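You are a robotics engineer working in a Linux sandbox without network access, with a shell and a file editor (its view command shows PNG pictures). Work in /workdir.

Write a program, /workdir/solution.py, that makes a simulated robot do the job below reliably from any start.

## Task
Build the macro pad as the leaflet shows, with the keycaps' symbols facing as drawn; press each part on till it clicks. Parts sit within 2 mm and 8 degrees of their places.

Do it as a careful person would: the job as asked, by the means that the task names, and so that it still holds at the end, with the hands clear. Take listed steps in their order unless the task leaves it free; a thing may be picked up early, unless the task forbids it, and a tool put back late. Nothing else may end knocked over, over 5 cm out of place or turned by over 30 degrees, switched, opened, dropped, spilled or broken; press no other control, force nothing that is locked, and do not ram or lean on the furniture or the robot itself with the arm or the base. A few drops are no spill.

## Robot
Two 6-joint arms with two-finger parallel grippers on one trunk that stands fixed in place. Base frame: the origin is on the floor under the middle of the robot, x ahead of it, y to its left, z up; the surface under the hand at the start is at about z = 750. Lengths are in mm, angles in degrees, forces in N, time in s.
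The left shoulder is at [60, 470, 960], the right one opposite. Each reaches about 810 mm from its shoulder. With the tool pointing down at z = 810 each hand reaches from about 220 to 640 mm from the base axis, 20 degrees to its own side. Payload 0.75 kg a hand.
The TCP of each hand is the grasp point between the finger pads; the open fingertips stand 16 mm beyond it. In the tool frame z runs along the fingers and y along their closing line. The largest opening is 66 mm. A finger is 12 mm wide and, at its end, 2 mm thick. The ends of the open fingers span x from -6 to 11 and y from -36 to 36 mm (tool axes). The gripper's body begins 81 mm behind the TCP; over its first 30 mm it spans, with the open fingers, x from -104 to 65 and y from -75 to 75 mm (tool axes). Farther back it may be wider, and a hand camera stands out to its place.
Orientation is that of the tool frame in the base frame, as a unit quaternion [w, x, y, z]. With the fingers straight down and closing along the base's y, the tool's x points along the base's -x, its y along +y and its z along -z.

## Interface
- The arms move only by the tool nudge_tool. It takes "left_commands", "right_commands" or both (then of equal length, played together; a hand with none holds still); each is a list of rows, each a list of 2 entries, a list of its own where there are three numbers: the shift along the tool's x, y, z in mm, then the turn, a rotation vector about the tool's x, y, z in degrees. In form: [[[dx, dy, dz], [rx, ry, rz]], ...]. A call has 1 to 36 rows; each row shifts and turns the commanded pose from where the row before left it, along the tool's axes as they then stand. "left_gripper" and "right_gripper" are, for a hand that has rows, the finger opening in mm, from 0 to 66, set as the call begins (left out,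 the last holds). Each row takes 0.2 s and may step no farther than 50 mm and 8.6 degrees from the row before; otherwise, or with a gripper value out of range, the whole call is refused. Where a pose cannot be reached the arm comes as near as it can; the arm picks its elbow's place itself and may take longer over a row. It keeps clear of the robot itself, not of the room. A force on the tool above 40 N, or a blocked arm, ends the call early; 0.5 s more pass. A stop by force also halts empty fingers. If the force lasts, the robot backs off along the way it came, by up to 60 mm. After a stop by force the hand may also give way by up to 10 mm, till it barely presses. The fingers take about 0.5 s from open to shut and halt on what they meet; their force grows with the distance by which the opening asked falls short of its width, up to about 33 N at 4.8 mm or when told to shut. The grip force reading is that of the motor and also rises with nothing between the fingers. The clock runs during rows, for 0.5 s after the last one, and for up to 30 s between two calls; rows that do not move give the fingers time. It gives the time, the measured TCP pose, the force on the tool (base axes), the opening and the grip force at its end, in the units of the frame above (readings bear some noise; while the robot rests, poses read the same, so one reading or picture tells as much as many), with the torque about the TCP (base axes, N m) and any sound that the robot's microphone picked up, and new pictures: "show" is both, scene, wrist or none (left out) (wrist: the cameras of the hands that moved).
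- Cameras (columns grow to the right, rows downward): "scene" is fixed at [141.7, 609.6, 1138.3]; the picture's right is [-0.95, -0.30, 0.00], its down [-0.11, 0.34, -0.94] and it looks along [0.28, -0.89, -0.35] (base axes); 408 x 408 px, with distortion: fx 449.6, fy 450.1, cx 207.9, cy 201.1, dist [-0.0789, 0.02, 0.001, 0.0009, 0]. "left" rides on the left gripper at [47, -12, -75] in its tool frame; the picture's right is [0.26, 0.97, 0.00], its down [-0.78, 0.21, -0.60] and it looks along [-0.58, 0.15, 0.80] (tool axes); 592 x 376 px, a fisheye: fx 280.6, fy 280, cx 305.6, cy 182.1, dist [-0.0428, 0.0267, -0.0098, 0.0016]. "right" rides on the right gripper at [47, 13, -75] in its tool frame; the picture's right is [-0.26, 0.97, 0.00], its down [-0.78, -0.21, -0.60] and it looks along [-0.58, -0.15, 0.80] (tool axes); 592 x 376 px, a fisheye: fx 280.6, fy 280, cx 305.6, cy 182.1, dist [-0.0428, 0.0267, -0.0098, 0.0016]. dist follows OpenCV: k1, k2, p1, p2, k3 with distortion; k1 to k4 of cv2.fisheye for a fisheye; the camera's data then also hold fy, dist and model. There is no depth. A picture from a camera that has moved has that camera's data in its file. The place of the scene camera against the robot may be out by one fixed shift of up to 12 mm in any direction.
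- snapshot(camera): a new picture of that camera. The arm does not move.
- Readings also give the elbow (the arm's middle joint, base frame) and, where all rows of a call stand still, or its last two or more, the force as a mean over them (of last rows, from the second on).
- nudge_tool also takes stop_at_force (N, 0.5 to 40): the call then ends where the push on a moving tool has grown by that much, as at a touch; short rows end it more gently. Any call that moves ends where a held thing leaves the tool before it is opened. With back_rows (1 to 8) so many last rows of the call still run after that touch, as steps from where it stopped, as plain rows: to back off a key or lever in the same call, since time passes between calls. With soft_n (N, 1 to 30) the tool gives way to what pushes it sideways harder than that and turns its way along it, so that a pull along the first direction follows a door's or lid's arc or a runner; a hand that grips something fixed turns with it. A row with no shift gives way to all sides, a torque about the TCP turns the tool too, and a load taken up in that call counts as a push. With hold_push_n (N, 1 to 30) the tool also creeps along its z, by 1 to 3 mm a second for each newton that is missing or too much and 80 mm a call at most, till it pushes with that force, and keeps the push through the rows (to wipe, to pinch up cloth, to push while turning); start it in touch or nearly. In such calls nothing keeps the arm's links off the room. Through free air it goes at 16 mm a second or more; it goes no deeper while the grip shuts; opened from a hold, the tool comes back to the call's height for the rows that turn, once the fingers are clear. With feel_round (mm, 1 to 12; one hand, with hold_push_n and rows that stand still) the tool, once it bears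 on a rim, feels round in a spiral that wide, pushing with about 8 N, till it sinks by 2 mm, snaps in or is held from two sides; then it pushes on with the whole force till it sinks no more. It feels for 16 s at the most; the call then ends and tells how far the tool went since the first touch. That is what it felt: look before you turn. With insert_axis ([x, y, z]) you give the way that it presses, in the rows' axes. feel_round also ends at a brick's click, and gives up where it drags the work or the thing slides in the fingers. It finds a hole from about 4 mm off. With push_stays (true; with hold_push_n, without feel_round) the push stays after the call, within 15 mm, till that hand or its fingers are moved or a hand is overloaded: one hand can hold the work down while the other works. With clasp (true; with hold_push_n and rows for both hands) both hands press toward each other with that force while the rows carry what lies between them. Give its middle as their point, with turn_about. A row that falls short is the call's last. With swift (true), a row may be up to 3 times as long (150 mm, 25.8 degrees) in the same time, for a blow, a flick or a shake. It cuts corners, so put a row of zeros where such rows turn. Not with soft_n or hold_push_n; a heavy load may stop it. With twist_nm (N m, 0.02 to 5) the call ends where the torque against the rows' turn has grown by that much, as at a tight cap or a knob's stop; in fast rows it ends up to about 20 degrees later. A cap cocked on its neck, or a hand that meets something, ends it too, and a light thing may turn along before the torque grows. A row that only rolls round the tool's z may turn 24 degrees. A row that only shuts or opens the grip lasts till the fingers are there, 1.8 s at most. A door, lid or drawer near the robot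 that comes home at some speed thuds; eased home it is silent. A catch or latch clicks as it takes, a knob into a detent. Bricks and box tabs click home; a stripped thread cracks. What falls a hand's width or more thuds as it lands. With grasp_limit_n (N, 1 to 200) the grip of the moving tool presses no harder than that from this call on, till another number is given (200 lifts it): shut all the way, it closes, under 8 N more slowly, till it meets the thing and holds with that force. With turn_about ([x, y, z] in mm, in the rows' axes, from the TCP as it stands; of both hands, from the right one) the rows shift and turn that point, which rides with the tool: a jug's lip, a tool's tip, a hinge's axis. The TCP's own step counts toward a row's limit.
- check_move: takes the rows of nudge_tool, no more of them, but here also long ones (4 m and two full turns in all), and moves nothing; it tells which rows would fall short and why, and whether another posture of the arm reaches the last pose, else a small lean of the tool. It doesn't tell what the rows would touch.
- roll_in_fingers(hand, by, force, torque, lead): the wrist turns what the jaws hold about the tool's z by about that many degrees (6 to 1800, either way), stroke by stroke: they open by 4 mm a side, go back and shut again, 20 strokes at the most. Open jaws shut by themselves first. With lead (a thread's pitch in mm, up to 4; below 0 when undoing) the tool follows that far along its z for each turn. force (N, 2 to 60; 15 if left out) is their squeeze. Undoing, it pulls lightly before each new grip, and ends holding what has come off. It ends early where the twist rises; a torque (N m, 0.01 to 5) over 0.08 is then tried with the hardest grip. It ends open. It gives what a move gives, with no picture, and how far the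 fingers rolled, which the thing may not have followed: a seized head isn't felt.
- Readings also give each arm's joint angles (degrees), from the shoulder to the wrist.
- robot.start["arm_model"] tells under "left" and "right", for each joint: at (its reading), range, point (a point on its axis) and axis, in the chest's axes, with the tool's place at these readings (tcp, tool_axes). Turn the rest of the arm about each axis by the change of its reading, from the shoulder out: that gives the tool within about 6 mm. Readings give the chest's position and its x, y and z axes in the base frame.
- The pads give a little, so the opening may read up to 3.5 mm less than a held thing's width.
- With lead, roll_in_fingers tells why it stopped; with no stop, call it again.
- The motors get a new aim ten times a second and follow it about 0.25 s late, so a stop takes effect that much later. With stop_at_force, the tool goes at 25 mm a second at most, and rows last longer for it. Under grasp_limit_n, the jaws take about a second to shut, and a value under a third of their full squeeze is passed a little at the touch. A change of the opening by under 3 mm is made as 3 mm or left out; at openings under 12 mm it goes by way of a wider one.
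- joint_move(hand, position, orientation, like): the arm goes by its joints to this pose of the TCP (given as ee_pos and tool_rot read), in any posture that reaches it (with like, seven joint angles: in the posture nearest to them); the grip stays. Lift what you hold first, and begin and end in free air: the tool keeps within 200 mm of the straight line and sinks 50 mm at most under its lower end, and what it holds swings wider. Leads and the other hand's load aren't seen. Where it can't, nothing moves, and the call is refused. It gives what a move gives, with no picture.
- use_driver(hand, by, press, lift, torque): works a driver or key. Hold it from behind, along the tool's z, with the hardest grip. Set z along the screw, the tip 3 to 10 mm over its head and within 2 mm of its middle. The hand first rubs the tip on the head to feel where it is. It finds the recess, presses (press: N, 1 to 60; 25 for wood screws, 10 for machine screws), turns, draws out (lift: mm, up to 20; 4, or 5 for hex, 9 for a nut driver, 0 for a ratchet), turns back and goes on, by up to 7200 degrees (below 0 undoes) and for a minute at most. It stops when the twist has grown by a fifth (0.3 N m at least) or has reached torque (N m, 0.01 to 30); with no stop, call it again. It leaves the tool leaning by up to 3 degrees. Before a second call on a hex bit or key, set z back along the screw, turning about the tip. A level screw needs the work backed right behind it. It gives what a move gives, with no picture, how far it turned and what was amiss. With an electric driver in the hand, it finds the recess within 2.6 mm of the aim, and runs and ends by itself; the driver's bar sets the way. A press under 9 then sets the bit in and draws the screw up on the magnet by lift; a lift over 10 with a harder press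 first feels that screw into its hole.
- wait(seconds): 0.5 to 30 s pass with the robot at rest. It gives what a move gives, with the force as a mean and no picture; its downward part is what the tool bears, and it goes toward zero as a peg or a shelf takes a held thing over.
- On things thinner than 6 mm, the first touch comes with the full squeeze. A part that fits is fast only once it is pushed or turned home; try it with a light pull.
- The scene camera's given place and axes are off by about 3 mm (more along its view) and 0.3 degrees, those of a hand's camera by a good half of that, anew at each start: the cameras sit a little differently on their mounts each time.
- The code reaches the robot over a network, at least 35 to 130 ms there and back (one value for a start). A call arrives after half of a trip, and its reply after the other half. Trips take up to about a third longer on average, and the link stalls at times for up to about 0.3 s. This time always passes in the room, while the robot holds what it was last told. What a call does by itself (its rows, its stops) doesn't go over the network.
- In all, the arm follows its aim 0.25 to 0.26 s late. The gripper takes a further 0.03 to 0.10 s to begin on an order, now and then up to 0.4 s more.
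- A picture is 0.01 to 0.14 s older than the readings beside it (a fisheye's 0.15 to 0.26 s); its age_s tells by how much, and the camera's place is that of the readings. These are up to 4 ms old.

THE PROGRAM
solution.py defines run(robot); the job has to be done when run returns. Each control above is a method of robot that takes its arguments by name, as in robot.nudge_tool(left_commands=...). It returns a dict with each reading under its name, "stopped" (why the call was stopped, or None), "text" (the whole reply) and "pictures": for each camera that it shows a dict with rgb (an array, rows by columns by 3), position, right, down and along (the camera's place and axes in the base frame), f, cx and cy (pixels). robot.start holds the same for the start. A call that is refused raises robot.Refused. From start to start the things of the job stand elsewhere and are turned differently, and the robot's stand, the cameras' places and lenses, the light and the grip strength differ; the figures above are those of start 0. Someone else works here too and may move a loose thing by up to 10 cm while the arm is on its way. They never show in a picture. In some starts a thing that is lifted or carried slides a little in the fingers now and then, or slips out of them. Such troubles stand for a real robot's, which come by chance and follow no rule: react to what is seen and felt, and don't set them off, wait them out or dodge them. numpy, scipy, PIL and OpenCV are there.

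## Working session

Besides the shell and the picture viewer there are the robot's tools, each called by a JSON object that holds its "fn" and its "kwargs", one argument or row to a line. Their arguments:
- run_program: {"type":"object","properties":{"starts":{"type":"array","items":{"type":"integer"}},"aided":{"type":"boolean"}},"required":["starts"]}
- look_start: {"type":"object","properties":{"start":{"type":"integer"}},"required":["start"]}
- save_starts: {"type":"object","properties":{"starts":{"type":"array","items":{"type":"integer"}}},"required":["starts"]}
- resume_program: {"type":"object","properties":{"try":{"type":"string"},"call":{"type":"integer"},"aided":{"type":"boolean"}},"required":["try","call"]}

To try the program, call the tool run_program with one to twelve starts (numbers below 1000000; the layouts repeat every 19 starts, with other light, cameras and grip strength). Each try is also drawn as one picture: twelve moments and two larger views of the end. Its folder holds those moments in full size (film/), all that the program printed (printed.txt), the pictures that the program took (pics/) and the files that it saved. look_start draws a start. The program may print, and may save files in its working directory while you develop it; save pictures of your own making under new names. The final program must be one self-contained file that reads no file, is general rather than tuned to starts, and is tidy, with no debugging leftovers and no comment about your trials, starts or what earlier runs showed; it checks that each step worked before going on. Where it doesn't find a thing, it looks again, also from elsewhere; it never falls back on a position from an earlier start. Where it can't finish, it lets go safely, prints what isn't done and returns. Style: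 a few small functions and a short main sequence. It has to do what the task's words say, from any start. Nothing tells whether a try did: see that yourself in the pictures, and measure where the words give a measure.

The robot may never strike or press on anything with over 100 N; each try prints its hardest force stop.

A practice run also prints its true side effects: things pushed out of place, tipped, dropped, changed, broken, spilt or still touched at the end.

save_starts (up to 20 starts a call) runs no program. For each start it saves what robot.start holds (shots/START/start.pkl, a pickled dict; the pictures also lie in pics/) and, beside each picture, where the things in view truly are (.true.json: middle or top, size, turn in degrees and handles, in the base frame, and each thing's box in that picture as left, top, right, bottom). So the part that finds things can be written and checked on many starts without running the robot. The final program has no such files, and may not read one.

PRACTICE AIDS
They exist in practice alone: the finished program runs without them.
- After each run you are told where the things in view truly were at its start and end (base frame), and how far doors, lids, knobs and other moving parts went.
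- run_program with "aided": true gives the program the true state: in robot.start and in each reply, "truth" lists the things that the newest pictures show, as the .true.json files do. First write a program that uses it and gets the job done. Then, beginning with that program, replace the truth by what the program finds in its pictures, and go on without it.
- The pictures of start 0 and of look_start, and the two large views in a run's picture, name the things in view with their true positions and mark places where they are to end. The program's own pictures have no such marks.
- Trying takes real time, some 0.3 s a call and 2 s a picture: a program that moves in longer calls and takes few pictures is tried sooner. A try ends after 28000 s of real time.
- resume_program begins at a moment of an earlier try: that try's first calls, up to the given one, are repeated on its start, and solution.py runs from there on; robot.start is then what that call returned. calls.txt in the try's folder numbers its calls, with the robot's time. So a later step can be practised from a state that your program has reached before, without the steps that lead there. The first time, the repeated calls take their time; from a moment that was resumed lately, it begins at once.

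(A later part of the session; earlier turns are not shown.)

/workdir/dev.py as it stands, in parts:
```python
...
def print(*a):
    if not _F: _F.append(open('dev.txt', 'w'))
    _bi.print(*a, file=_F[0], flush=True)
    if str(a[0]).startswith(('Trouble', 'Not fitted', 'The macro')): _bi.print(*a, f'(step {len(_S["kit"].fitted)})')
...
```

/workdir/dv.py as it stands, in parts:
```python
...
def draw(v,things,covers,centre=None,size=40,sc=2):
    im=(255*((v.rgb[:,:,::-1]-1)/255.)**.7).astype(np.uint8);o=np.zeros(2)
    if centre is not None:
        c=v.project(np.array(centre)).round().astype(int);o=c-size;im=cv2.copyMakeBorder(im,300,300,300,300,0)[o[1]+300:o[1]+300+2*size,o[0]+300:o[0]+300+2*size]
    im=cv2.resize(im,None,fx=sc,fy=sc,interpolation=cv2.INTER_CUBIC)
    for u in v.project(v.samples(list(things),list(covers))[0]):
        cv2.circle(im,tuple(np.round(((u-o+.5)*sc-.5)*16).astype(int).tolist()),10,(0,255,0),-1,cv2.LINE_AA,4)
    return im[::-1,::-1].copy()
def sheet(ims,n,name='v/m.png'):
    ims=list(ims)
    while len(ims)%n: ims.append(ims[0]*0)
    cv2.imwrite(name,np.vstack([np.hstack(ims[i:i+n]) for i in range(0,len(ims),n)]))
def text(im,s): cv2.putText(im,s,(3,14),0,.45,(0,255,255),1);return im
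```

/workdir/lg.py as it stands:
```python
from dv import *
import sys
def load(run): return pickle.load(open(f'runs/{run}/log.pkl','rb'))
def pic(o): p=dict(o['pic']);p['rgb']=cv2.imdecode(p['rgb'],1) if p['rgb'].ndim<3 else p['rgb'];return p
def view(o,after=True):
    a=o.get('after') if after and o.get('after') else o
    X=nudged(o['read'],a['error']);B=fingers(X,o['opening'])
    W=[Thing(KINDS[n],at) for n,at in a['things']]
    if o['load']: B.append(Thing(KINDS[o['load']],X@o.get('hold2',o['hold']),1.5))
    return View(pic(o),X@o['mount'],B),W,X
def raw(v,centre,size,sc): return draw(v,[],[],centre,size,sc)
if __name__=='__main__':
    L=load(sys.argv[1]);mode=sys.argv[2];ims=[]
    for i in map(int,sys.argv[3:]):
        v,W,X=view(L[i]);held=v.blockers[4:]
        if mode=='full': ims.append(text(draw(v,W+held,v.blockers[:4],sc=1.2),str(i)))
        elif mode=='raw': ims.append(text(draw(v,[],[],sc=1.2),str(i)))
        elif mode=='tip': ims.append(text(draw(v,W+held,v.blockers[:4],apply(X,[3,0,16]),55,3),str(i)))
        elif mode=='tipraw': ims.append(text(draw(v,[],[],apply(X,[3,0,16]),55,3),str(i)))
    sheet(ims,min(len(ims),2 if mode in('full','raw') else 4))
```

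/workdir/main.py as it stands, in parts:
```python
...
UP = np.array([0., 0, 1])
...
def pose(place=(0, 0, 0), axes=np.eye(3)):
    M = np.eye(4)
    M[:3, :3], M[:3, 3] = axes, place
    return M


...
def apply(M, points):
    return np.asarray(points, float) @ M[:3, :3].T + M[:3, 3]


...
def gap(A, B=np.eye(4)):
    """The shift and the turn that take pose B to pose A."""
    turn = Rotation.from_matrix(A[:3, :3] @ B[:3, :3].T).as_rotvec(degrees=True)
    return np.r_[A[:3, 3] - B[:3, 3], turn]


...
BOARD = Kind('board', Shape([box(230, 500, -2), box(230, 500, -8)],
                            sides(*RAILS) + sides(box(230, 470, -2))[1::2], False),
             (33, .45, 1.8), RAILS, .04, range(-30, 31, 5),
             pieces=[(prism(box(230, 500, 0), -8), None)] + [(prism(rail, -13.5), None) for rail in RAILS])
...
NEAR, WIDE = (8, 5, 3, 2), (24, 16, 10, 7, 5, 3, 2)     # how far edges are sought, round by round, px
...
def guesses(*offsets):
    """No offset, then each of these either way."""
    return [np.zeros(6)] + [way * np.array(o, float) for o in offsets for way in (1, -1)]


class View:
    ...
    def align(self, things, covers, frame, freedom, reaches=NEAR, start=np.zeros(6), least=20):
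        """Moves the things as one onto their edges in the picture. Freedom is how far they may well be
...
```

```bash
cd /workdir; for s in 119 120 126; do echo "#### $s"; awk '/^===== 17/{p=1} p' runs/046_start$s/dev.txt | grep -vE "TEXT|settle|RELAX|SQUEEZE" | cut -c1-200 | head -70; done
```

```text
#### 119
===== 17 small knob [340.5  65.6 766. ] tilt 0 yaw 0 c999 FIT right tilt 32 stretch 509 roll -120 at [341.  59. 777.] open 30 cost 40 crowd 0
  look#125 c1001 t=1167 [0.83, 1.0] err [ 0.9 -6.8 -1.4 -0.4  3.1 -4.7] small knob [340.3  65.5 758.1] 1.4 tip [-6.9 -2.3 66.9]
  look#126 c1003 t=1170 [0.72, 0.9] err [ 1.3 -7.3 -1.4 -0.2  3.1 -4.9] small knob [339.9  65.8 758.1] 2.0 tip [-2.  -0.9 11.6]
  look#127 c1012 t=1177 [0.77, 1.0] err [ 1.4 -7.4 -1.3 -0.6  3.4 -4.9] small knob [339.9  65.2 758.1] 1.0 tip [0.3 0.7 3.9]
  GRIP right 19.2 14.3 moved [-0.5  0.8  0.3] tip [-0.15  1.46  4.23] 
  look#128 c1017 t=1186 [0.8, 0.79] err [ 4.1 -1.5  1.6  0.7  3.2 -3.7] pad [423.5 -86.5 775.9] 1.3 tip 
     hold 0.87 [-0.5 -4.2 34.3  0.5  0.1  0.4] tip [0.1 1.2 4.2] open 19.2 tool [-1.7  1.4  0.4] 
  look#129 c1019 t=1190 [0.81, 0.83] err [ 4.3 -1.6  1.7  0.6  3.1 -3.8] pad [423.5 -86.5 775.9] 1.3 tip 
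     hold 0.91 [-3.1 -3.4 24.9  0.4 -0.9 -0.2] tip [0.1 1.1 4.2] open 19.2 tool [-2.2  0.9 -0.1] 
  look#130 c1032 t=1200 [0.81, 0.82] err [ 4.1 -1.6  1.4  0.7  3.  -3.8] pad [423.5 -86.5 775.9] 1.3 tip 
     hold 0.86 [-1.5 -0.6 12.7  0.7 -0.8 -0.2] tip [0.  1.1 4.2] open 19.2 tool [-2.3  1.2  0. ] 
  PUSH c1034 small knob feel [-0.3  0.3 -1.5  1.6 -1.8 -0.7] [-1.3, -1.8, 2.9] 18.9 dt 6.8 clicked True
===== 18 large knob [341.2 120.8 766. ] tilt 0 yaw -1 c1037 FIT right tilt 32 stretch 556 roll -132 at [341. 114. 777.] open 40 cost 45 crowd 0
  look#131 c1039 t=1217 [0.83, 1.0] err [ 1.8 -6.9 -1.1 -0.5  3.2 -3.1] large knob [341.2 120.8 758.1] 1.3 tip [ 0.7  0.  75.1]
  look#132 c1041 t=1220 [0.87, 0.91] err [ 3.  -6.9 -1.  -1.   3.1 -3. ] large knob [341.2 120.8 758.1] 0.4 tip [ 6.9  1.  22.5]
  look#133 c1064 t=1238 [1.0, 1.0] err [ 3.1 -7.2 -1.  -0.7  2.9 -3. ] large knob [341.2 120.8 758.1] -0.7 tip [0.7 0.1 2.7]
  look#134 c1085 t=1254 [1.0, 1.0] err [ 3.2 -7.3 -1.  -0.6  2.8 -3. ] large knob [341.2 120.8 758.1] -0.4 tip [0.2 0.8 4.9]
  GRIP right 29.2 14.4 moved [ 0.1 -0.4  0.9] tip [0.24 0.41 5.82] 
  look#135 c1090 t=1263 [0.89, 0.89] err [ 4.4 -2.   1.2  0.3  3.4 -3.9] pad [423.5 -86.5 775.9] 1.3 tip 
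     hold 1.0 [ 3.6 -3.3 41.2 -0.   0.4 -1.2] tip [0.5 0.8 6.1] open 29.2 tool [-1.3  0.1  0.7] 
  look#136 c1092 t=1265 [0.87, 0.86] err [ 4.4 -2.1  1.3  0.6  3.4 -3.8] pad [423.5 -86.5 775.9] 1.3 tip 
     hold 1.0 [ 3.9 -1.2 34.1  0.9 -0.1 -1.9] tip [0.6 0.8 6.2] open 29.2 tool [-0.3 -0.7 -0.1] 
  look#137 c1098 t=1270 [0.86, 0.87] err [ 4.6 -2.   1.1  0.7  3.4 -3.9] pad [423.5 -86.5 775.9] 1.3 tip 
     hold 1.0 [-1.2 -0.9 14.8  0.9  0.7 -2.1] tip [0.6 0.8 6.2] open 29.2 tool [-0.2 -0.5 -0.3] 
  PUSH c1100 large knob feel [-1.1  1.1 -3.3  2.1 -0.4 -2.4] [-3.4, -3.0, 14.1] 28.9 dt 18.3 clicked False
  look#138 c1102 t=1292 [0.88, 0.87] err [ 5.1 -2.   1.5  0.8  3.5 -3.9] pad [423.5 -86.5 775.9] 1.3 tip 
  ENGAGED True [0.88, 0.87, 1.0] [-0.6  0.4 -0.8 -0.1 -0.  -0.2] tip [0.7 1.4 4.4]
  look#139 c1107 t=1298 [0.83, 0.83] err [ 4.6 -2.   0.9  0.7  3.5 -3.9] pad [423.5 -86.5 775.9] 1.3 tip [-33.7 -50.9  29.6]
  TOP c1118 31 [1.  0.9 1.8] [-0.7, -1.5, 10.7] clicked False
  TOP c1119 26 [1.3 1.  0.9] [-0.6, -3.3, 15.9] clicked False
  TOP c1120 21 [1.5 0.9 0. ] [-1.8, -3.8, 23.8] clicked True
The macro pad is built.
cpu 59
#### 120
===== 17 small knob [313.5  13.3 765. ] tilt 0 yaw 0 c920 FIT right tilt 32 stretch 436 roll -140 at [312.   7. 776.] open 30 cost 33 crowd 0
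  look#149 c922 t=1215 [0.82, 0.93] err [ 3.7 -0.5  3.3  0.6 -0.1 -1. ] small knob [313.5  13.4 757.1] 3.8 tip [ 0.1 -5.3 70.7]
  look#150 c924 t=1218 [0.69, 0.87] err [ 4.9 -0.9  3.2  1.   0.1 -1.2] small knob [313.5  13.5 757.1] 3.1 tip [ 4.5 -0.8 20.3]
  look#151 c947 t=1237 [0.79, 0.88] err [ 4.8 -0.9  3.3  0.7  0.4 -1.3] small knob [313.7  13.2 757.1] 2.7 tip [0.1 0.8 2.9]
  look#152 c954 t=1242 [0.79, 0.86] err [ 4.8 -1.1  3.2  0.8  0.4 -1.2] small knob [313.8  13.1 757.1] 1.8 tip [-0.1  0.7  3.7]
  GRIP right 19.0 13.0 moved [-0.3  2.4  1.5] tip [-0.22  3.19  5.23] 
  look#153 c959 t=1251 [0.83, 0.83] err [ 3.6  0.3  1.4  0.5 -0.2 -0.8] pad [ 392.7 -138.1  774.9] 3.6 tip 
     hold 0.91 [ 1.6 -1.5 46.3  0.6  1.4 -2.2] tip [1.  2.6 4.2] open 19.0 tool [-0.1  0.2  0. ] 
  look#154 c961 t=1254 [0.8, 0.81] err [ 3.8  0.2  1.2  0.4 -0.2 -1. ] pad [ 392.7 -138.1  774.9] 3.6 tip 
     hold 0.94 [ 1.5  0.3 34.5  1.6  0.9 -2.2] tip [1.1 2.7 3.6] open 19.0 tool [ 0.5 -0.8 -0. ] 
  look#155 c974 t=1265 [0.81, 0.81] err [ 3.6  0.   1.4  0.3 -0.4 -1.1] pad [ 392.7 -138.1  774.9] 3.6 tip 
     hold 0.87 [-1.2 -0.9 13.6  1.5  1.7 -2.3] tip [1.1 2.7 3.2] open 19.0 tool [ 0.  -0.4 -0.2] 
  PUSH c976 small knob feel [ 0.5  1.1  0.   2.3  0.7 -2.6] [-2.4, -1.4, 1.8] 18.4 dt 7.3 clicked True
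===== 18 large knob [314.2  69.1 765. ] tilt 0 yaw -1 c978 FIT right tilt 32 stretch 500 roll -119 at [315.  63. 776.] open 40 cost 39 crowd 0
  look#156 c980 t=1281 [0.87, 0.98] err [ 4.5  1.5  3.9  0.4 -0.2 -0.5] large knob [314.2  69.1 757.1] 3.6 tip [ 2.2  0.7 74.3]
  look#157 c982 t=1284 [0.93, 0.98] err [ 5.6  1.5  4.  -0.2 -0.2 -0.5] large knob [314.1  69.1 757.1] 2.7 tip [ 4.   1.9 21.1]
  look#158 c1001 t=1300 [1.0, 1.0] err [ 5.7  1.1  4.1 -0.5  0.2 -0.5] large knob [314.2  69.  757.1] 2.3 tip [0.  0.3 3.4]
  GRIP right 29.2 16.1 moved [-0.4  0.5  1.1] tip [-0.4   0.81  4.53] 
  look#159 c1006 t=1309 [0.87, 0.87] err [ 3.2  1.5  1.2  0.5 -0.2 -1. ] pad [ 392.7 -138.1  774.9] 3.6 tip 
     hold 0.98 [ 2.  -0.9 47.3  0.1 -0.3 -2.3] tip [0.4 0.5 4. ] open 29.2 tool [-1.8  0.3 -0.5] 
  look#160 c1008 t=1312 [0.86, 0.86] err [ 3.3  1.7  1.1  0.5 -0.3 -1.2] pad [ 392.7 -138.1  774.9] 3.6 tip 
     hold 0.98 [ 1.4 -1.  32.1  0.4 -1.  -2.4] tip [0.4 0.6 4. ] open 29.2 tool [-1.5 -0.4 -0.4] 
  look#161 c1027 t=1327 [0.86, 0.86] err [ 3.2  1.5  1.2  0.5 -0.3 -1.2] pad [ 392.7 -138.1  774.9] 3.6 tip 
     hold 0.94 [-1.2 -1.1 13.7  0.  -0.5 -2.4] tip [0.4 0.6 3.9] open 29.2 tool [-1.8  0.1 -0.3] 
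  PUSH c1029 large knob feel [-0.5  1.  -4.7  2.1 -1.6 -3.1] [3.1, 0.3, 12.5] 27.9 dt 18.2 clicked False
  look#162 c1031 t=1349 [0.87, 0.87] err [ 3.4  1.2  1.1  0.3 -0.2 -1.3] pad [ 392.7 -138.1  774.9] 3.6 tip 
  ENGAGED True [0.87, 0.87, 1.0] [-0.6 -0.2 -0.6 -0.2 -0.  -0.3] tip [ 0.6  1.6 -0.3]
  look#163 c1036 t=1356 [0.84, 0.84] err [ 3.1  1.6  1.3  0.5 -0.2 -1.2] pad [ 392.7 -138.1  774.9] 3.6 tip [-29.  -49.4  30.2]
  TOP c1047 34 [0.8 0.7 2.2] [0.1, -1.5, 9.9] clicked False
  TOP c1048 27 [1.8 1.1 0.9] [-1.5, -2.0, 18.0] clicked True
The macro pad is built.
cpu 89
#### 126
===== 17 small knob [357.4 159.8 763.2] tilt 0 yaw -0 c938 FIT left tilt 32 stretch 329 roll 77 at [355. 166. 774.] open 30 cost 43 crowd 0
  look#151 c940 t=1194 [0.65, 0.97] err [ 0.1  2.  -1.5 -1.1  2.3  2.4] small knob [357.1 160.2 755.4] 1.3 tip [ 0.9 -0.1 70.1]
  look#152 c942 t=1198 [0.72, 0.88] err [ 2.4  1.7 -1.5 -1.1  2.8  2.5] small knob [357.4 160.5 755.4] 0.9 tip [ 6.8 -4.2 25. ]
  look#153 c949 t=1204 [0.77, 0.81] err [ 3.5  1.6 -1.4 -0.6  2.9  2.4] small knob [357.3 160.7 755.4] 0.9 tip [ 1.  -1.1  4.4]
  look#154 c952 t=1206 [0.85, 0.79] err [ 3.6  2.1 -1.4 -0.6  2.8  2.5] small knob [357.4 160.9 755.4] -0.3 tip [ 0.5 -0.8  3.9]
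  GRIP left 18.9 13.1 moved [ 0.4  0.1 -0.1] tip [ 0.97 -0.66  3.75] 
  look#155 c956 t=1214 [0.31, 0.26] err [ 1.1  4.7  0.1 -1.   2.4  2.5] pad [442.8   9.4 773.2] 1.2 tip 
Trouble: the pad is not where it was
RECOVER 1 c956
  look#156 c959 t=1221 [0.44, 0.27] err [ 1.1  4.7  0.1 -1.   2.4  2.5] pad [442.8   9.4 773.2] 1.2 tip 
Trouble: the pad is not where it was
RECOVER 2 c959
  look#157 c962 t=1227 [0.36, 0.32] err [ 1.1  4.7  0.1 -1.   2.4  2.5] pad [442.8   9.4 773.2] 1.2 tip 
Trouble: the pad is not where it was
RECOVER 3 c962
SET DOWN c963
   put left tilt 36 stretch 474 roll 104 at [353. -23. 774.] small knob [353.  -29.8 763.8] tilt 4 yaw -20
  orient#158 c965 [0.98] err [ 5.3 10.7 -1.8 -0.3  2.2 -0.2] roll 114 115.4
     hold 0.93 [-107.7    6.8   -0.2   -3.9   -0.6  -22.1] tip [-0.5  0.3  3.8] open 18.9 tool [ -3.8  -1.3 -20.1] 
  orient#160 c979 [0.66] err [ 2.1 -0.7 -5.5  0.6  1.4 -3.9] roll -111 113.8
  INSPECT#160 c979 t=1256 [0.66] [353. -31. 764.] score 0.85 small knob [353.  -32.9 763.6] tilt 1 yaw -160 | 
===== 17 small knob [353.  -32.9 763.6] tilt 1 yaw -160 c979 FIT right tilt 32 stretch 420 roll -124 at [351. -39. 774.] open 30 cost 39 crowd 0
  look#161 c981 t=1261 [0.67, 1.0] err [ 1.8 -1.  -6.   0.8  1.5 -3.6] small knob [352.9 -32.8 755.8] 1.3 tip [ 0.9  0.9 69.4]
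  look#162 c983 t=1264 [0.69, 0.92] err [ 2.6  0.1 -6.   0.8  1.4 -4. ] small knob [352.9 -32.8 755.8] 1.2 tip [ 4.8  5.4 25.2]
  look#163 c995 t=1274 [0.65, 0.87] err [ 2.6  1.8 -5.9  0.4  1.2 -4.4] small knob [352.9 -32.4 755.8] 1.5 tip [0.2 1.7 3.5]
  GRIP right 19.4 13.8 moved [0.  0.3 0.1] tip [0.1  2.09 3.58] 
  look#164 c999 t=1281 [0.74, 0.77] err [ 1.2 -2.3 -2.9  0.4  2.2 -3.9] pad [442.8   9.4 773.2] 1.3 tip 
     hold 0.87 [-0.1  1.6 53.9  1.2 -0.4 -2.4] tip [0.2 1.6 4.6] open 19.4 tool [ 0.9 -0.6 -3.3] 
  look#165 c1001 t=1285 [0.78, 0.79] err [ 1.3 -2.1 -2.9  0.4  2.2 -4. ] pad [442.8   9.4 773.2] 1.3 tip 
     hold 0.87 [-1.6  2.4 31.8  1.  -0.8  0.9] tip [0.2 1.5 5.1] open 19.4 tool [ 0.4 -0.3  0. ] 
  look#166 c1017 t=1299 [0.77, 0.76] err [ 1.  -1.9 -2.5  0.4  2.  -4.1] pad [442.8   9.4 773.2] 1.3 tip 
     hold 0.86 [-0.7 -0.7 14.4  0.9 -1.9  0.5] tip [0.1 1.5 5.3] open 19.4 tool [ 0.4 -0.4 -0.4] 
  PUSH c1019 small knob feel [ 0.6  0.1  0.8  1.7 -2.6  1.7] [-0.4, -2.1, 3.7] 18.9 dt 8.2 clicked False
  look#167 c1020 t=1311 [0.78, 0.78] err [ 1.3 -1.9 -2.2  0.4  2.2 -3.9] pad [442.8   9.4 773.2] 1.3 tip 
  ENGAGED True [0.78, 0.78, 0.87] [ 0.   0.3  0.1 -1.  -0.4  0.1] tip [0.7 1.1 6.5]
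  look#168 c1025 t=1318 [0.71, 0.73] err [ 0.9 -2.  -2.5  0.4  2.1 -3.9] pad [442.8   9.3 773.2] 1.3 tip [ 21.7 -48.3  29.7]
  TOP c1032 32 [-0.4  1.2  2.6] [2.0, 0.4, 6.8] clicked False
  TOP c1033 30 [-0.2  1.2  1.8] [1.7, 0.0, 13.4] clicked False
  TOP c1034 24 [-0.4  1.6  0.9] [0.7, -0.5, 14.9] clicked True
===== 18 large knob [357.3 214.8 763.2] tilt 0 yaw -0 c1038 FIT left tilt 32 stretch 297 roll 64 at [355. 221. 774.] open 40 cost 40 crowd 0
  look#169 c1040 t=1337 [1.0, 1.0] err [ 0.7 -0.1 -3.  -1.1  2.3  2.4] large knob [357.3 214.9 755.4] 1.3 tip [-3.1 -1.2 76.3]
  look#170 c1042 t=1339 [0.84, 0.94] err [ 3.1 -0.1 -3.  -1.   2.5  2.4] large knob [357.3 214.9 755.4] 0.8 tip [ 2.9 -3.5 23.9]
  look#171 c1065 t=1358 [0.6, 0.83] err [ 2.9 -0.  -2.7 -0.2  3.4  2.4] large knob [357.1 215.  755.4] 1.2 tip [ 0.3 -1.   4.2]
  GRIP left 29.0 13.3 moved [-0.1 -0.3  0.2] tip [ 0.12 -1.33  4.39] 
  look#172 c1069 t=1365 [0.33, 0.34] err [ 1.1  4.7  0.1 -1.   2.4  2.5] pad [442.8   9.3 773.2] 1.3 tip 
Trouble: the pad is not where it was
RECOVER 1 c1069
  look#173 c1073 t=1373 [0.42, 0.31] err [ 1.1  4.7  0.1 -1.   2.4  2.5] pad [442.8   9.3 773.2] 1.3 tip 
Trouble: the pad is not where it was
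RECOVER 2 c1073
  look#174 c1076 t=1381 [0.32, 0.33] err [ 1.1  4.7  0.1 -1.   2.4  2.5] pad [442.8   9.3 773.2] 1.3 tip 
Trouble: the pad is not where it was
RECOVER 3 c1076
SET DOWN c1077
   put left tilt 30 stretch 490 roll 120 at [353. -24. 775.] large knob [353.  -29.8 763.6] tilt 1 yaw -19
  orient#175 c1079 [0.83] err [ 5.2 11.7 -2.7 -0.4  2.1 -0. ] roll 130 131.0
     hold 0.84 [-61.5  10.7  -1.9   1.8  -1.3 -19.9] tip [-0.2 -1.1  5.3] open 29.0 tool [  2.6  -0.1 -19.9] 
  orient#177 c1110 [0.74] err [ 1.7  3.6 -3.8 -0.4  1.6 -4. ] roll -111 113.0
  INSPECT#177 c1110 t=1422 [0.74] [354. -30. 763.] score 0.97 large knob [353.2 -28.8 762.3] tilt 6 yaw -100 | 
===== 18 large knob [353.2 -28.8 762.3] tilt 6 yaw -100 c1110 FIT right tilt 38 stretch 407 roll 93 at [347. -34. 772.] open 40 cost 65 crowd 0
  orient#178 c1113 [0.62] err [ 7.6 -1.7 -5.2  0.3  2.  -4.5] roll 115 -121.4
  look#179 c1115 t=1439 [0.6, 0.73] err [ 8.1 -0.6 -5.7  0.6 -0.  -5.6] large knob [353.9 -28.1 754.5] -29.6 tip [ 1.2 -0.9 33. ]
  look#180 c1117 t=1441 [0.65, 1.0] err [ 9.   0.4 -5.4 -0.2  0.3 -6.1] large knob [354.4 -27.7 754.5] -30.2 tip [-2.3 -3.1 13.2]
  look#181 c1124 t=1447 [0.68, 1.0] err [ 9.6  1.  -4.9 -1.6  1.4 -6.7] large knob [354.4 -27.2 754.5] -30.0 tip [1.5 0.5 4.9]
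  look#182 c1133 t=1454 [0.7, 0.99] err [10.   1.8 -4.4 -2.9  2.4 -7.4] large knob [354.6 -26.7 754.5] -30.4 tip [-0.  -0.4  3.6]
  GRIP right 29.0 13.6 moved [0.1 0.2 0.2] tip [0.37 0.25 3.77] 
  look#183 c1139 t=1473 [0.73, 0.73] err [ 0.8 -0.2 -3.  -0.3  2.  -4.2] pad [442.8   9.3 773.2] 1.3 tip 
     hold 0.85 [-4.5 -3.2 26.8 -2.7 -1.5  1.2] tip [-0.  -0.1  6.6] open 28.8 tool [-6.8  1.8  0.1] 
  look#184 c1141 t=1476 [0.73, 0.74] err [ 1.2  0.2 -2.6 -0.2  2.  -4.1] pad [442.8   9.3 773.2] 1.3 tip 
     hold 0.99 [-3.5 -1.7 23.4 -0.4 -0.4  1.3] tip [ 0.1 -0.   7.8] open 28.8 tool [-4.3  2.8  0.4] 
```

```bash
cd /workdir; awk '/^===== 16/{p=1} p' runs/046_start127/dev.txt | grep -vE "TEXT|RELAX|SQUEEZE" | cut -c1-220 | awk '/^===== 17/{q=1} /^SLIDE/{q=0} !q'
```

```text
===== 16 display [376.2 -18.8 769.9] tilt 0 yaw 1 c938 FIT right tilt 30 stretch 469 roll -107 at [376. -25. 783.] open 27 cost 82 crowd 0
  look#152 c940 t=1298 [0.45, 0.68] err [-2.4  0.5 -1.4 -1.2 -1.5  0.3] display [378.5 -18.8 758.6] 0.6 tip [-5.  -1.2 68.1]
  look#153 c942 t=1302 [0.42, 0.76] err [-2.4  0.5 -1.4 -1.2 -1.5  0.3] display [379.2 -19.1 758.6] 0.0 tip [-1.5  2.8 30. ]
     settle 9 [-0.1   0.16  0.11] lag [-4.4 -0.5 -5.9]
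  look#154 c952 t=1310 [0.52, 0.57] err [-2.4  0.5 -1.4 -1.2 -1.5  0.3] display [379.5 -19.1 758.6] -0.3 tip [-0.3  0.7  9.7]
  GRIP right 16.2 12.9 moved [-0.1 -0.1 -0.5] tip [-0.43  0.55  9.17] 
  look#155 c957 t=1319 [0.46, 0.88] err [-2.7  6.4 -1.  -1.3 -1.4  1.8] pad [470.  -42.4 776.4] 3.9 tip 
     hold 0.82 [ 4.7  1.  56.4 -0.7 -0.6 -1.9] tip [ 0.2 -0.1 10.4] open 16.2 tool [ 0.1 -0.3 -2.2] 
  look#156 c959 t=1322 [0.71, 0.78] err [-3.7  5.8 -1.  -1.4 -1.8  1.6] pad [469.8 -42.4 776.4] 3.6 tip 
     hold 0.94 [-2.9 -0.1 27.2 -0.7  2.1  0.3] tip [ 0.6 -0.2 11.3] open 16.2 tool [-0.1 -0.8  0.1] 
     settle 18 [-0.12 -0.28 -0.86] lag [0.2 1.  1.2]
  look#157 c978 t=1338 [0.8, 0.85] err [-3.2  5.9 -1.2 -1.3 -1.3  1.6] pad [469.8 -42.4 776.4] 3.6 tip 
     hold 0.92 [-0.7 -0.2  9.6 -0.5  3.6  0.1] tip [ 0.7 -0.2 11.5] open 16.2 tool [-0.3  0.2  0.1] 
  PUSH c980 display feel [4.2 0.9 3.9 1.5 1.7 1.1] [8.1, 7.9, 7.0] 15.8 dt 18.4 clicked False
  look#158 c982 t=1360 [0.82, 0.85] err [-3.7  5.9 -1.3 -1.2 -1.2  1.7] pad [469.8 -42.4 776.4] 3.6 tip 
     hold 0.95 [3.6 0.8 4.3 1.7 2.6 1.1] tip [ 0.7  0.1 11. ] open 15.8 tool [ 2.1 -1.2  1. ] 
  ENGAGED False [0.82, 0.85, 0.95] [3.6 0.8 4.3 1.7 2.6 1.1] tip [ 0.7  0.1 11. ]
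Trouble: the display did not click
RECOVER 1 c982
  look#159 c987 t=1367 [0.79, 0.85] err [-3.1  5.5 -0.9 -1.3 -1.7  1.4] pad [469.7 -42.4 776.4] 3.5 tip 
     hold 0.88 [-6.6 -5.3 28.1 -3.4  3.7 -0.3] tip [ 0.7 -0.  11.2] open 16.1 tool [-2.1 -0.2 -0.2] 
  look#160 c989 t=1370 [0.81, 0.85] err [-3.4  5.6 -0.9 -1.3 -1.4  1.5] pad [469.7 -42.4 776.4] 3.4 tip 
     hold 0.91 [-5.5 -2.2 15.6 -2.3  3.5  0.5] tip [ 0.8 -0.1 11.2] open 16.1 tool [-0.7 -0.9  0.3] 
     settle 5 [ 0.09 -0.09 -1.13] lag [4.8 1.8 9. ]
  look#161 c995 t=1374 [0.82, 0.86] err [-3.5  5.8 -0.9 -1.3 -1.3  1.4] pad [469.6 -42.4 776.4] 3.4 tip 
     hold 0.92 [-1.2 -0.5 10.1 -2.4  4.2  0.5] tip [ 0.8 -0.1 11.2] open 16.1 tool [-0.7 -0.6  0.3] 
  PUSH c997 display feel [ 4.8  2.6  4.2 -0.9  3.7  0.5] [8.6, 6.8, 9.3] 15.8 dt 18.2 clicked False
  look#162 c999 t=1396 [0.8, 0.85] err [-4.2  5.8 -1.2 -1.3 -1.2  1.4] pad [469.6 -42.4 776.4] 3.3 tip 
     hold 0.92 [ 4.3  2.8  4.4 -0.3  3.9  0.2] tip [ 0.8  0.1 10.9] open 15.8 tool [ 0.9 -0.9 -0. ] 
  ENGAGED False [0.8, 0.85, 0.92] [ 4.3  2.8  4.4 -0.3  3.9  0.2] tip [ 0.8  0.1 10.9]
Trouble: the display did not click
RECOVER 2 c999
  look#163 c1004 t=1402 [0.81, 0.83] err [-3.5  5.3 -0.8 -1.3 -1.8  1.1] pad [469.5 -42.4 776.4] 3.2 tip 
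     hold 0.9 [-5.  -7.7 26.1 -3.1  3.9 -0.5] tip [ 0.8 -0.1 11.1] open 16.1 tool [-1.7 -1.1 -0.7] 
  look#164 c1006 t=1405 [0.79, 0.82] err [-3.9  5.6 -0.5 -1.2 -1.5  1.2] pad [469.4 -42.3 776.4] 3.1 tip 
     hold 0.91 [-0.9 -3.8 18.1 -2.   2.7 -0.3] tip [ 0.9 -0.1 11.1] open 16.1 tool [-0.5 -2.5 -0.5] 
     settle 3 [ 0.16  0.46 -0.95] lag [1.2 4.5 9. ]
  look#165 c1010 t=1409 [0.82, 0.86] err [-4.1  5.7 -0.9 -1.2 -1.3  1.2] pad [469.4 -42.3 776.4] 3.1 tip 
     hold 0.9 [-1.4 -1.1  9.6 -2.3  3.5 -0.2] tip [ 0.9 -0.1 11.1] open 16.1 tool [-0.6 -2.1 -0.4] 
  PUSH c1012 display feel [-0.6  0.5 -0.8 -0.6  2.7 -0.8] [-3.1, -2.1, 1.5] 16.0 dt 4.9 clicked True
SLIDE [ 66.61 -53.41   0.  ]
  look#181 c1128 t=1580 [0.74, 0.75] err [ -0.1 -11.2  -8.8   5.7  -3.9   0.9] board [453.9 -37.6 758.6] 0.6 tip [ -67.9 -251.9   72.6]
     settle 7 [ 0.96  0.05 -1.09] lag [-3.5 -0.5 -3.4]
     settle 20 [ 0.01 -0.7   1.41] lag [ -0.2 -11.8  -0.8]
  BOTH [([385.6, -275.4, 788.7], [1.7, 1.4, -0.9], 28.0), ([330.0, 338.7, 943.2], [2.9, -0.3, -1.3], 28.4)]
Trouble: a rail of the board was missed
RECOVER 1 c1162
  sight#183 c1166 right [] board False seen 0 missing before 0 [ 4.4 14.1 -1.3 -1.  -1.4  1. ]
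  sight#184 c1168 right [0.89] board False seen 0 missing before 0 [ 1.7 -2.3  0.1 -2.  -1.   1.3]
  sight#185 c1170 right [0.91] board False seen 0 missing before 0 [ 1.3  1.6 -0.4 -2.6 -0.6  0.4]
  sight#186 c1173 left [] board True seen 0 missing before 0 [ 4.2  1.1  2.7 -0.6  0.2 -0.2]
  sight#187 c1175 left [0.79] board True seen 0 missing before 0 [-2.3 -1.8  3.1 -0.7  0.   1.5]
  sight#188 c1177 left [0.82] board True seen 0 missing before 0 [-0.7  1.6  1.3 -1.1 -0.4  0.4]
SURVEY [('pad', 468, -43, 1), ('board', 559, -37, 1)] floor 758.4 [array([ 0.3,  0.8, -1.8, -2.6, -0.6,  0.3]), array([-0.4,  1.3,  1.1, -1.1, -0.4,  0.4])] MISSING []
SLIDE [-38.68 -53.87   0.  ]
  look#189 c1179 t=1661 [0.58, 0.53] err [ 3.5 -4.6 -5.7  1.3 -1.3  0.6] board [559.1 -37.2 758.4] 1.0 tip [ -62.5 -248.6   72.1]
  BOTH [([491.8, -282.4, 852.5], [-6.3, -2.7, 0.8], 28.0), ([489.7, 115.4, 891.1], [-8.3, 4.6, 0.8], 28.4)]
Trouble: the board is not where it was
RECOVER 2 c1180
  sight#191 c1185 right [] board False seen 0 missing before 0 [ 1.2  6.1 -1.4 -1.2 -1.1  0.8]
  sight#192 c1187 right [0.94] board False seen 0 missing before 0 [ 2.  -2.4  0.4 -2.  -0.8  1.2]
  sight#193 c1189 right [0.91] board False seen 0 missing before 0 [ 0.3  0.8 -0.5 -2.6 -0.7 -0.3]
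  sight#194 c1192 left [] board False seen 0 missing before 0 [ 5.2  1.1  2.5 -0.6  0.4 -0.7]
  sight#195 c1194 left [0.87] board False seen 0 missing before 0 [ 0.7  0.3  3.1 -1.2  0.7  0.5]
  sight#196 c1196 left [0.79] board False seen 0 missing before 0 [ 1.4 -0.4  2.  -0.2  0.9  0.2]
  sight#197 c1199 right [1.0] board False seen 0 missing before 0 [ 0.3  1.2 -1.9 -2.7 -0.8  0.8]
  sight#199 c1203 right [0.8] board False seen 0 missing before 0 [-3.7 -1.3 -2.6 -1.2 -1.8  0.9]
  sight#200 c1205 right [0.69] board True seen 0 missing before 0 [-2.   1.6 -1.9 -1.4 -1.3  0.2]
SURVEY [('pad', 468, -44, 1), ('board', 455, -37, 1)] floor 759.0 [array([-1.8,  1.4, -1.7, -1.4, -1.3,  0.2]), array([ 1.7, -0.5,  2.5, -0.2,  0.9,  0.2])] MISSING []
SLIDE [ 65.29 -53.87   0.  ]
  look#201 c1207 t=1729 [0.79, 0.82] err [ 6.1 -2.  -5.3 -0.2 -0.5  1.2] board [455.2 -37.2 759. ] 1.2 tip [ -58.8 -245.3   64.4]
     settle 6 [ 0.24 -0.09 -1.17] lag [-5.6 -1.2 -4.5]
  GRIP right 11.9 14.1 moved [-0.5 -2.6 -1.4] tip [ -70.73 -246.6     2.77] 
  look#202 c1217 t=1744 [0.92, 0.93] err [-5.8  4.4 -6.2 -3.4 -1.   0.4] board [455.2 -37.2 759. ] 1.2 tip [-83.6 244.8  67.8]
     settle 5 [-0.95  0.13 -0.61] lag [-1.8  6.1 -2.3]
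  GRIP left 12.0 12.8 moved [ 1.2  3.7 -0.2] tip [-67.79 247.63   3.41] 
  BOTH [([381.8, -283.1, 783.3], [-2.9, -2.9, 3.1], 11.8), ([386.8, 204.9, 784.8], [2.8, -1.5, 5.5], 11.8)]
  BOTH [([382.0, -282.9, 784.6], [-7.1, -2.4, -1.2], 11.8), ([386.6, 204.4, 786.1], [-4.1, 5.7, -5.5], 11.8)]
  BOTH [([445.4, -334.7, 785.8], [-9.0, -3.7, -2.4], 11.8), ([445.6, 152.1, 787.2], [-15.8, 12.0, 0.7], 11.8)]
  BOTH [([445.2, -334.6, 783.9], [-5.0, -1.3, -3.6], 11.8), ([445.4, 151.9, 784.9], [9.7, -6.8, 0.9], 11.8)]
  BOTH [([445.1, -334.3, 783.7], [-0.1, 0.1, -0.1], 27.9), ([445.6, 151.8, 784.8], [4.6, -4.2, -0.3], 27.9)]
SLID [-8.29  1.62 -0.  ]
The macro pad is built.
cpu 185
```

```bash
cd /workdir; cat > t90.py <<'E'
from lg import *
ims=[]
for run,idx in [('046_start126',[155,172]),('045_start110',[161]),('046_start127',[181,186,189])]:
    L=load(run)
    for i in idx:
        v,W,X=view(L[i])
        ims.append(text(draw(v,W+v.blockers[4:],v.blockers[:4],sc=1.15),f'{run[-4:]} {i}'))
sheet(ims,2)
E
python3 t90.py
```

```text
(no output)
```

View /workdir/v/m.png

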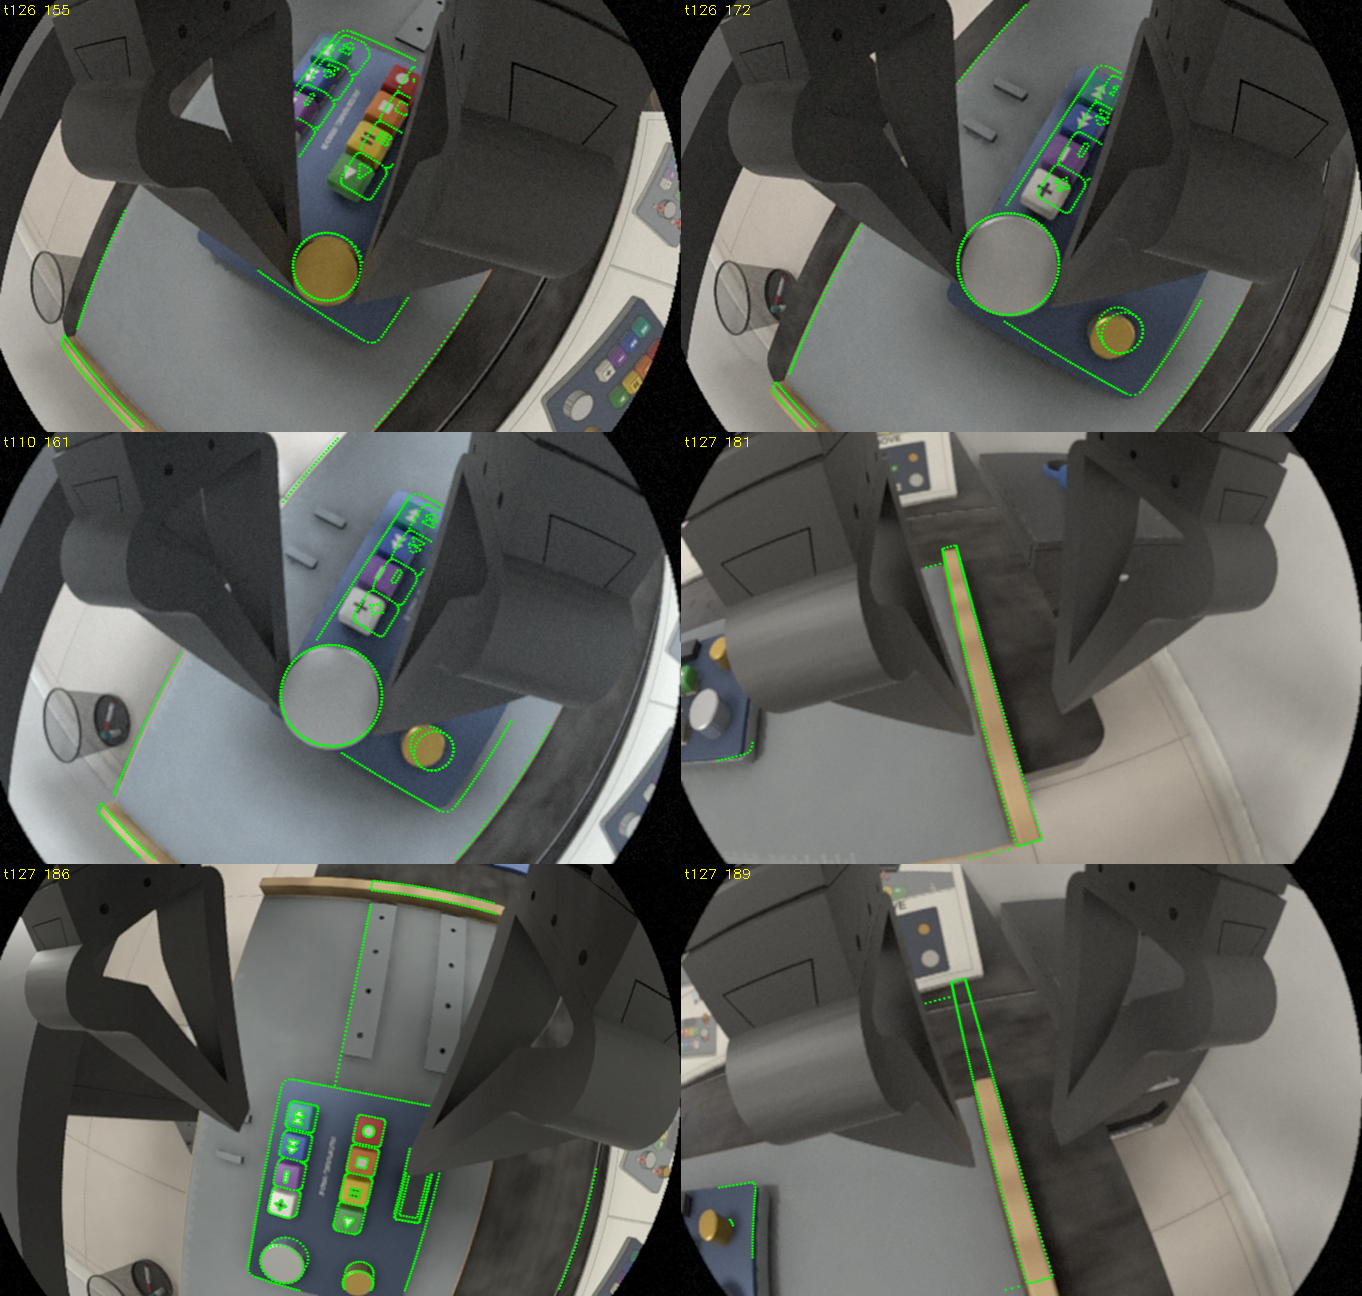

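```bash
cd /workdir; cat > t91.py <<'E'
from lg import *
import time
for run,idx in [('046_start126',[155,156,157,172,173,174]),('045_start110',[161])]:
    L=load(run)
    for i in idx:
        v,W,X=view(L[i]);T=[t for t in W if t.kind is not BOARD];frame=pose(apply(X,30*UP));out=[]
        for s in guesses(*np.kron([[6],[11]],np.eye(6)[:2]))+guesses([6,6,0,0,0,0],[6,-6,0,0,0,0]):
            m,mv=v.align(T,v.blockers,frame,[4,4,1,.6,.6,.6],NEAR,s);out.append(round(m,2))
        w=[]
        for s in guesses(*6*np.eye(6)[:2]):
            m,mv=v.align(T,v.blockers,frame,[4,4,1,.6,.6,.6],WIDE,s);w.append(round(m,2))
        best=max((v.align(T,v.blockers,frame,[4,4,3,1.5,1.5,1.5],WIDE,s) for s in guesses(*6*np.eye(6)[:2],[6,6,0,0,0,0],[6,-6,0,0,0,0])),key=lambda r:r[0])
        print(run,i,np.array(out),np.array(w),round(best[0],2),gap(inv(best[1])@X,X).round(1))
E
python3 t91.py; grep -B9 "^Trouble: the switch did not" runs/046_start120/dev.txt | grep -vE "TEXT|RELAX|SQUEEZE" | cut -c1-200
```

```text
046_start126 155 [0.31 0.29 0.35 0.3  0.28 0.2  0.33 0.28 0.36 0.31 0.3  0.84 0.38 0.33] [0.34 0.28 0.44 0.32 0.83] 0.84 [ 3.8  3.3 -2.   0.2  0.4 -3.1]
046_start126 156 [0.28 0.25 0.44 0.33 0.32 0.2  0.29 0.29 0.29 0.28 0.28 0.86 0.41 0.3 ] [0.28 0.26 0.42 0.3  0.84] 0.86 [ 3.7  3.2 -1.9  0.1  0.4 -3.1]
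046_start126 157 [0.27 0.3  0.36 0.32 0.3  0.19 0.31 0.31 0.33 0.27 0.3  0.85 0.42 0.28] [0.29 0.29 0.38 0.29 0.86] 0.86 [ 3.7  3.3 -2.   0.1  0.4 -3.1]
046_start126 172 [0.33 0.28 0.39 0.29 0.31 0.22 0.22 0.29 0.37 0.33 0.22 0.72 0.45 0.46] [0.33 0.31 0.7  0.26 0.33] 0.73 [ 3.9  6.2 -2.3  0.4  0.1 -2.6]
046_start126 173 [0.3  0.25 0.42 0.25 0.3  0.28 0.29 0.27 0.3  0.3  0.2  0.72 0.27 0.42] [0.29 0.27 0.67 0.31 0.3 ] 0.74 [ 3.8  6.1 -2.5  0.5  0.  -2.7]
046_start126 174 [0.32 0.27 0.4  0.26 0.3  0.2  0.29 0.28 0.32 0.32 0.21 0.72 0.45 0.45] [0.32 0.28 0.73 0.27 0.34] 0.72 [ 3.9  6.1 -2.4  0.4  0.2 -2.7]
045_start110 161 [0.28 0.36 0.44 0.31 0.31 0.42 0.43 0.29 0.28 0.28 0.24 0.7  0.29 0.47] [0.24 0.26 0.68 0.3  0.23] 0.69 [ 5.3  2.5 -0.3  0.1 -0.2 -2.1]
  look#52 c336 t=402 [0.93, 0.97] err [ 1.2  1.8  2.2  0.7  0.2 -1.1] pad [ 394.9 -136.9  775.6] -0.5 tip 
     hold 0.98 [-0.7 -0.6  7.4  1.7 -0.2  0.2] tip [-0.1 -0.7  9.7] open 13.3 tool [-14.2   2.   -0.1] 
  PUSH c338 switch feel [ 0.9  0.2  4.1  3.1 -0.1  3.7] [0.0, 10.4, 8.4] 12.9 dt 17.4 clicked False
  look#53 c340 t=422 [0.92, 0.96] err [ 0.7  2.   2.2  0.6 -0.  -1.2] pad [ 394.9 -136.8  775.6] -0.5 tip 
     hold 0.82 [ 0.4 -0.2  4.1  6.2  0.4  2.6] tip [-0.1  0.4  9.6] open 12.9 tool [-12.8   1.4   3.1] 
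  ENGAGED False [0.92, 0.96, 0.82] [ 0.4 -0.2  4.1  6.2  0.4  2.6] tip [-0.1  0.4  9.6]
Trouble: the switch did not click
--
  look#56 c352 t=437 [0.67, 0.89] err [ 2.6  4.5  1.9  0.8  2.1 -2.1] pad [ 394.9 -136.5  775.6] -0.1 tip 
     hold 0.9 [-0.7 -0.8  8.3  1.7  3.  -2.2] tip [0.1 0.2 9.7] open 13.3 tool [-25.1   2.3   0.2] 
  PUSH c354 switch feel [ 0.3  0.3  3.4  1.4  4.3 -2.2] [-2.2, -2.4, 1.5] 12.9 dt 14.3 clicked False
  look#57 c355 t=453 [0.69, 0.89] err [ 2.   4.1  1.7  0.7  1.9 -1.9] pad [ 395.  -136.4  775.6] -0.0 tip 
     hold 0.89 [ -0.5  -2.5   3.9 -18.    5.3  -1.1] tip [0.3 0.1 9.5] open 12.9 tool [-25.4   3.3   0.5] 
  ENGAGED False [0.69, 0.89, 0.89] [ -0.5  -2.5   3.9 -18.    5.3  -1.1] tip [0.3 0.1 9.5]
Trouble: the switch did not click
--
  look#60 c376 t=476 [0.73, 0.87] err [ 3.6  2.7  2.8  0.3  1.4 -1.7] pad [ 395.  -136.7  775.6] 0.4 tip 
     hold 0.98 [-0.9 -1.   7.6 -0.1 -0.7 -0. ] tip [0.1 0.1 9.3] open 13.3 tool [-6.4 -1.6  0.2] 
  PUSH c378 switch feel [-1.6  1.7  3.6  1.  -2.1  0.1] [8.8, -3.2, 5.6] 12.9 dt 17.2 clicked False
  look#61 c380 t=497 [0.61, 0.75] err [ 5.6  3.2  2.8  0.4  2.5 -2.1] pad [ 395.  -136.8  775.6] 0.7 tip 
     hold 0.88 [ 0.2  4.7  3.5  9.5  0.1 -0.7] tip [ 0.1 -1.1  9.5] open 12.9 tool [-5.3 -1.8 -0.6] 
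  ENGAGED False [0.61, 0.75, 0.88] [ 0.2  4.7  3.5  9.5  0.1 -0.7] tip [ 0.1 -1.1  9.5]
Trouble: the switch did not click
```

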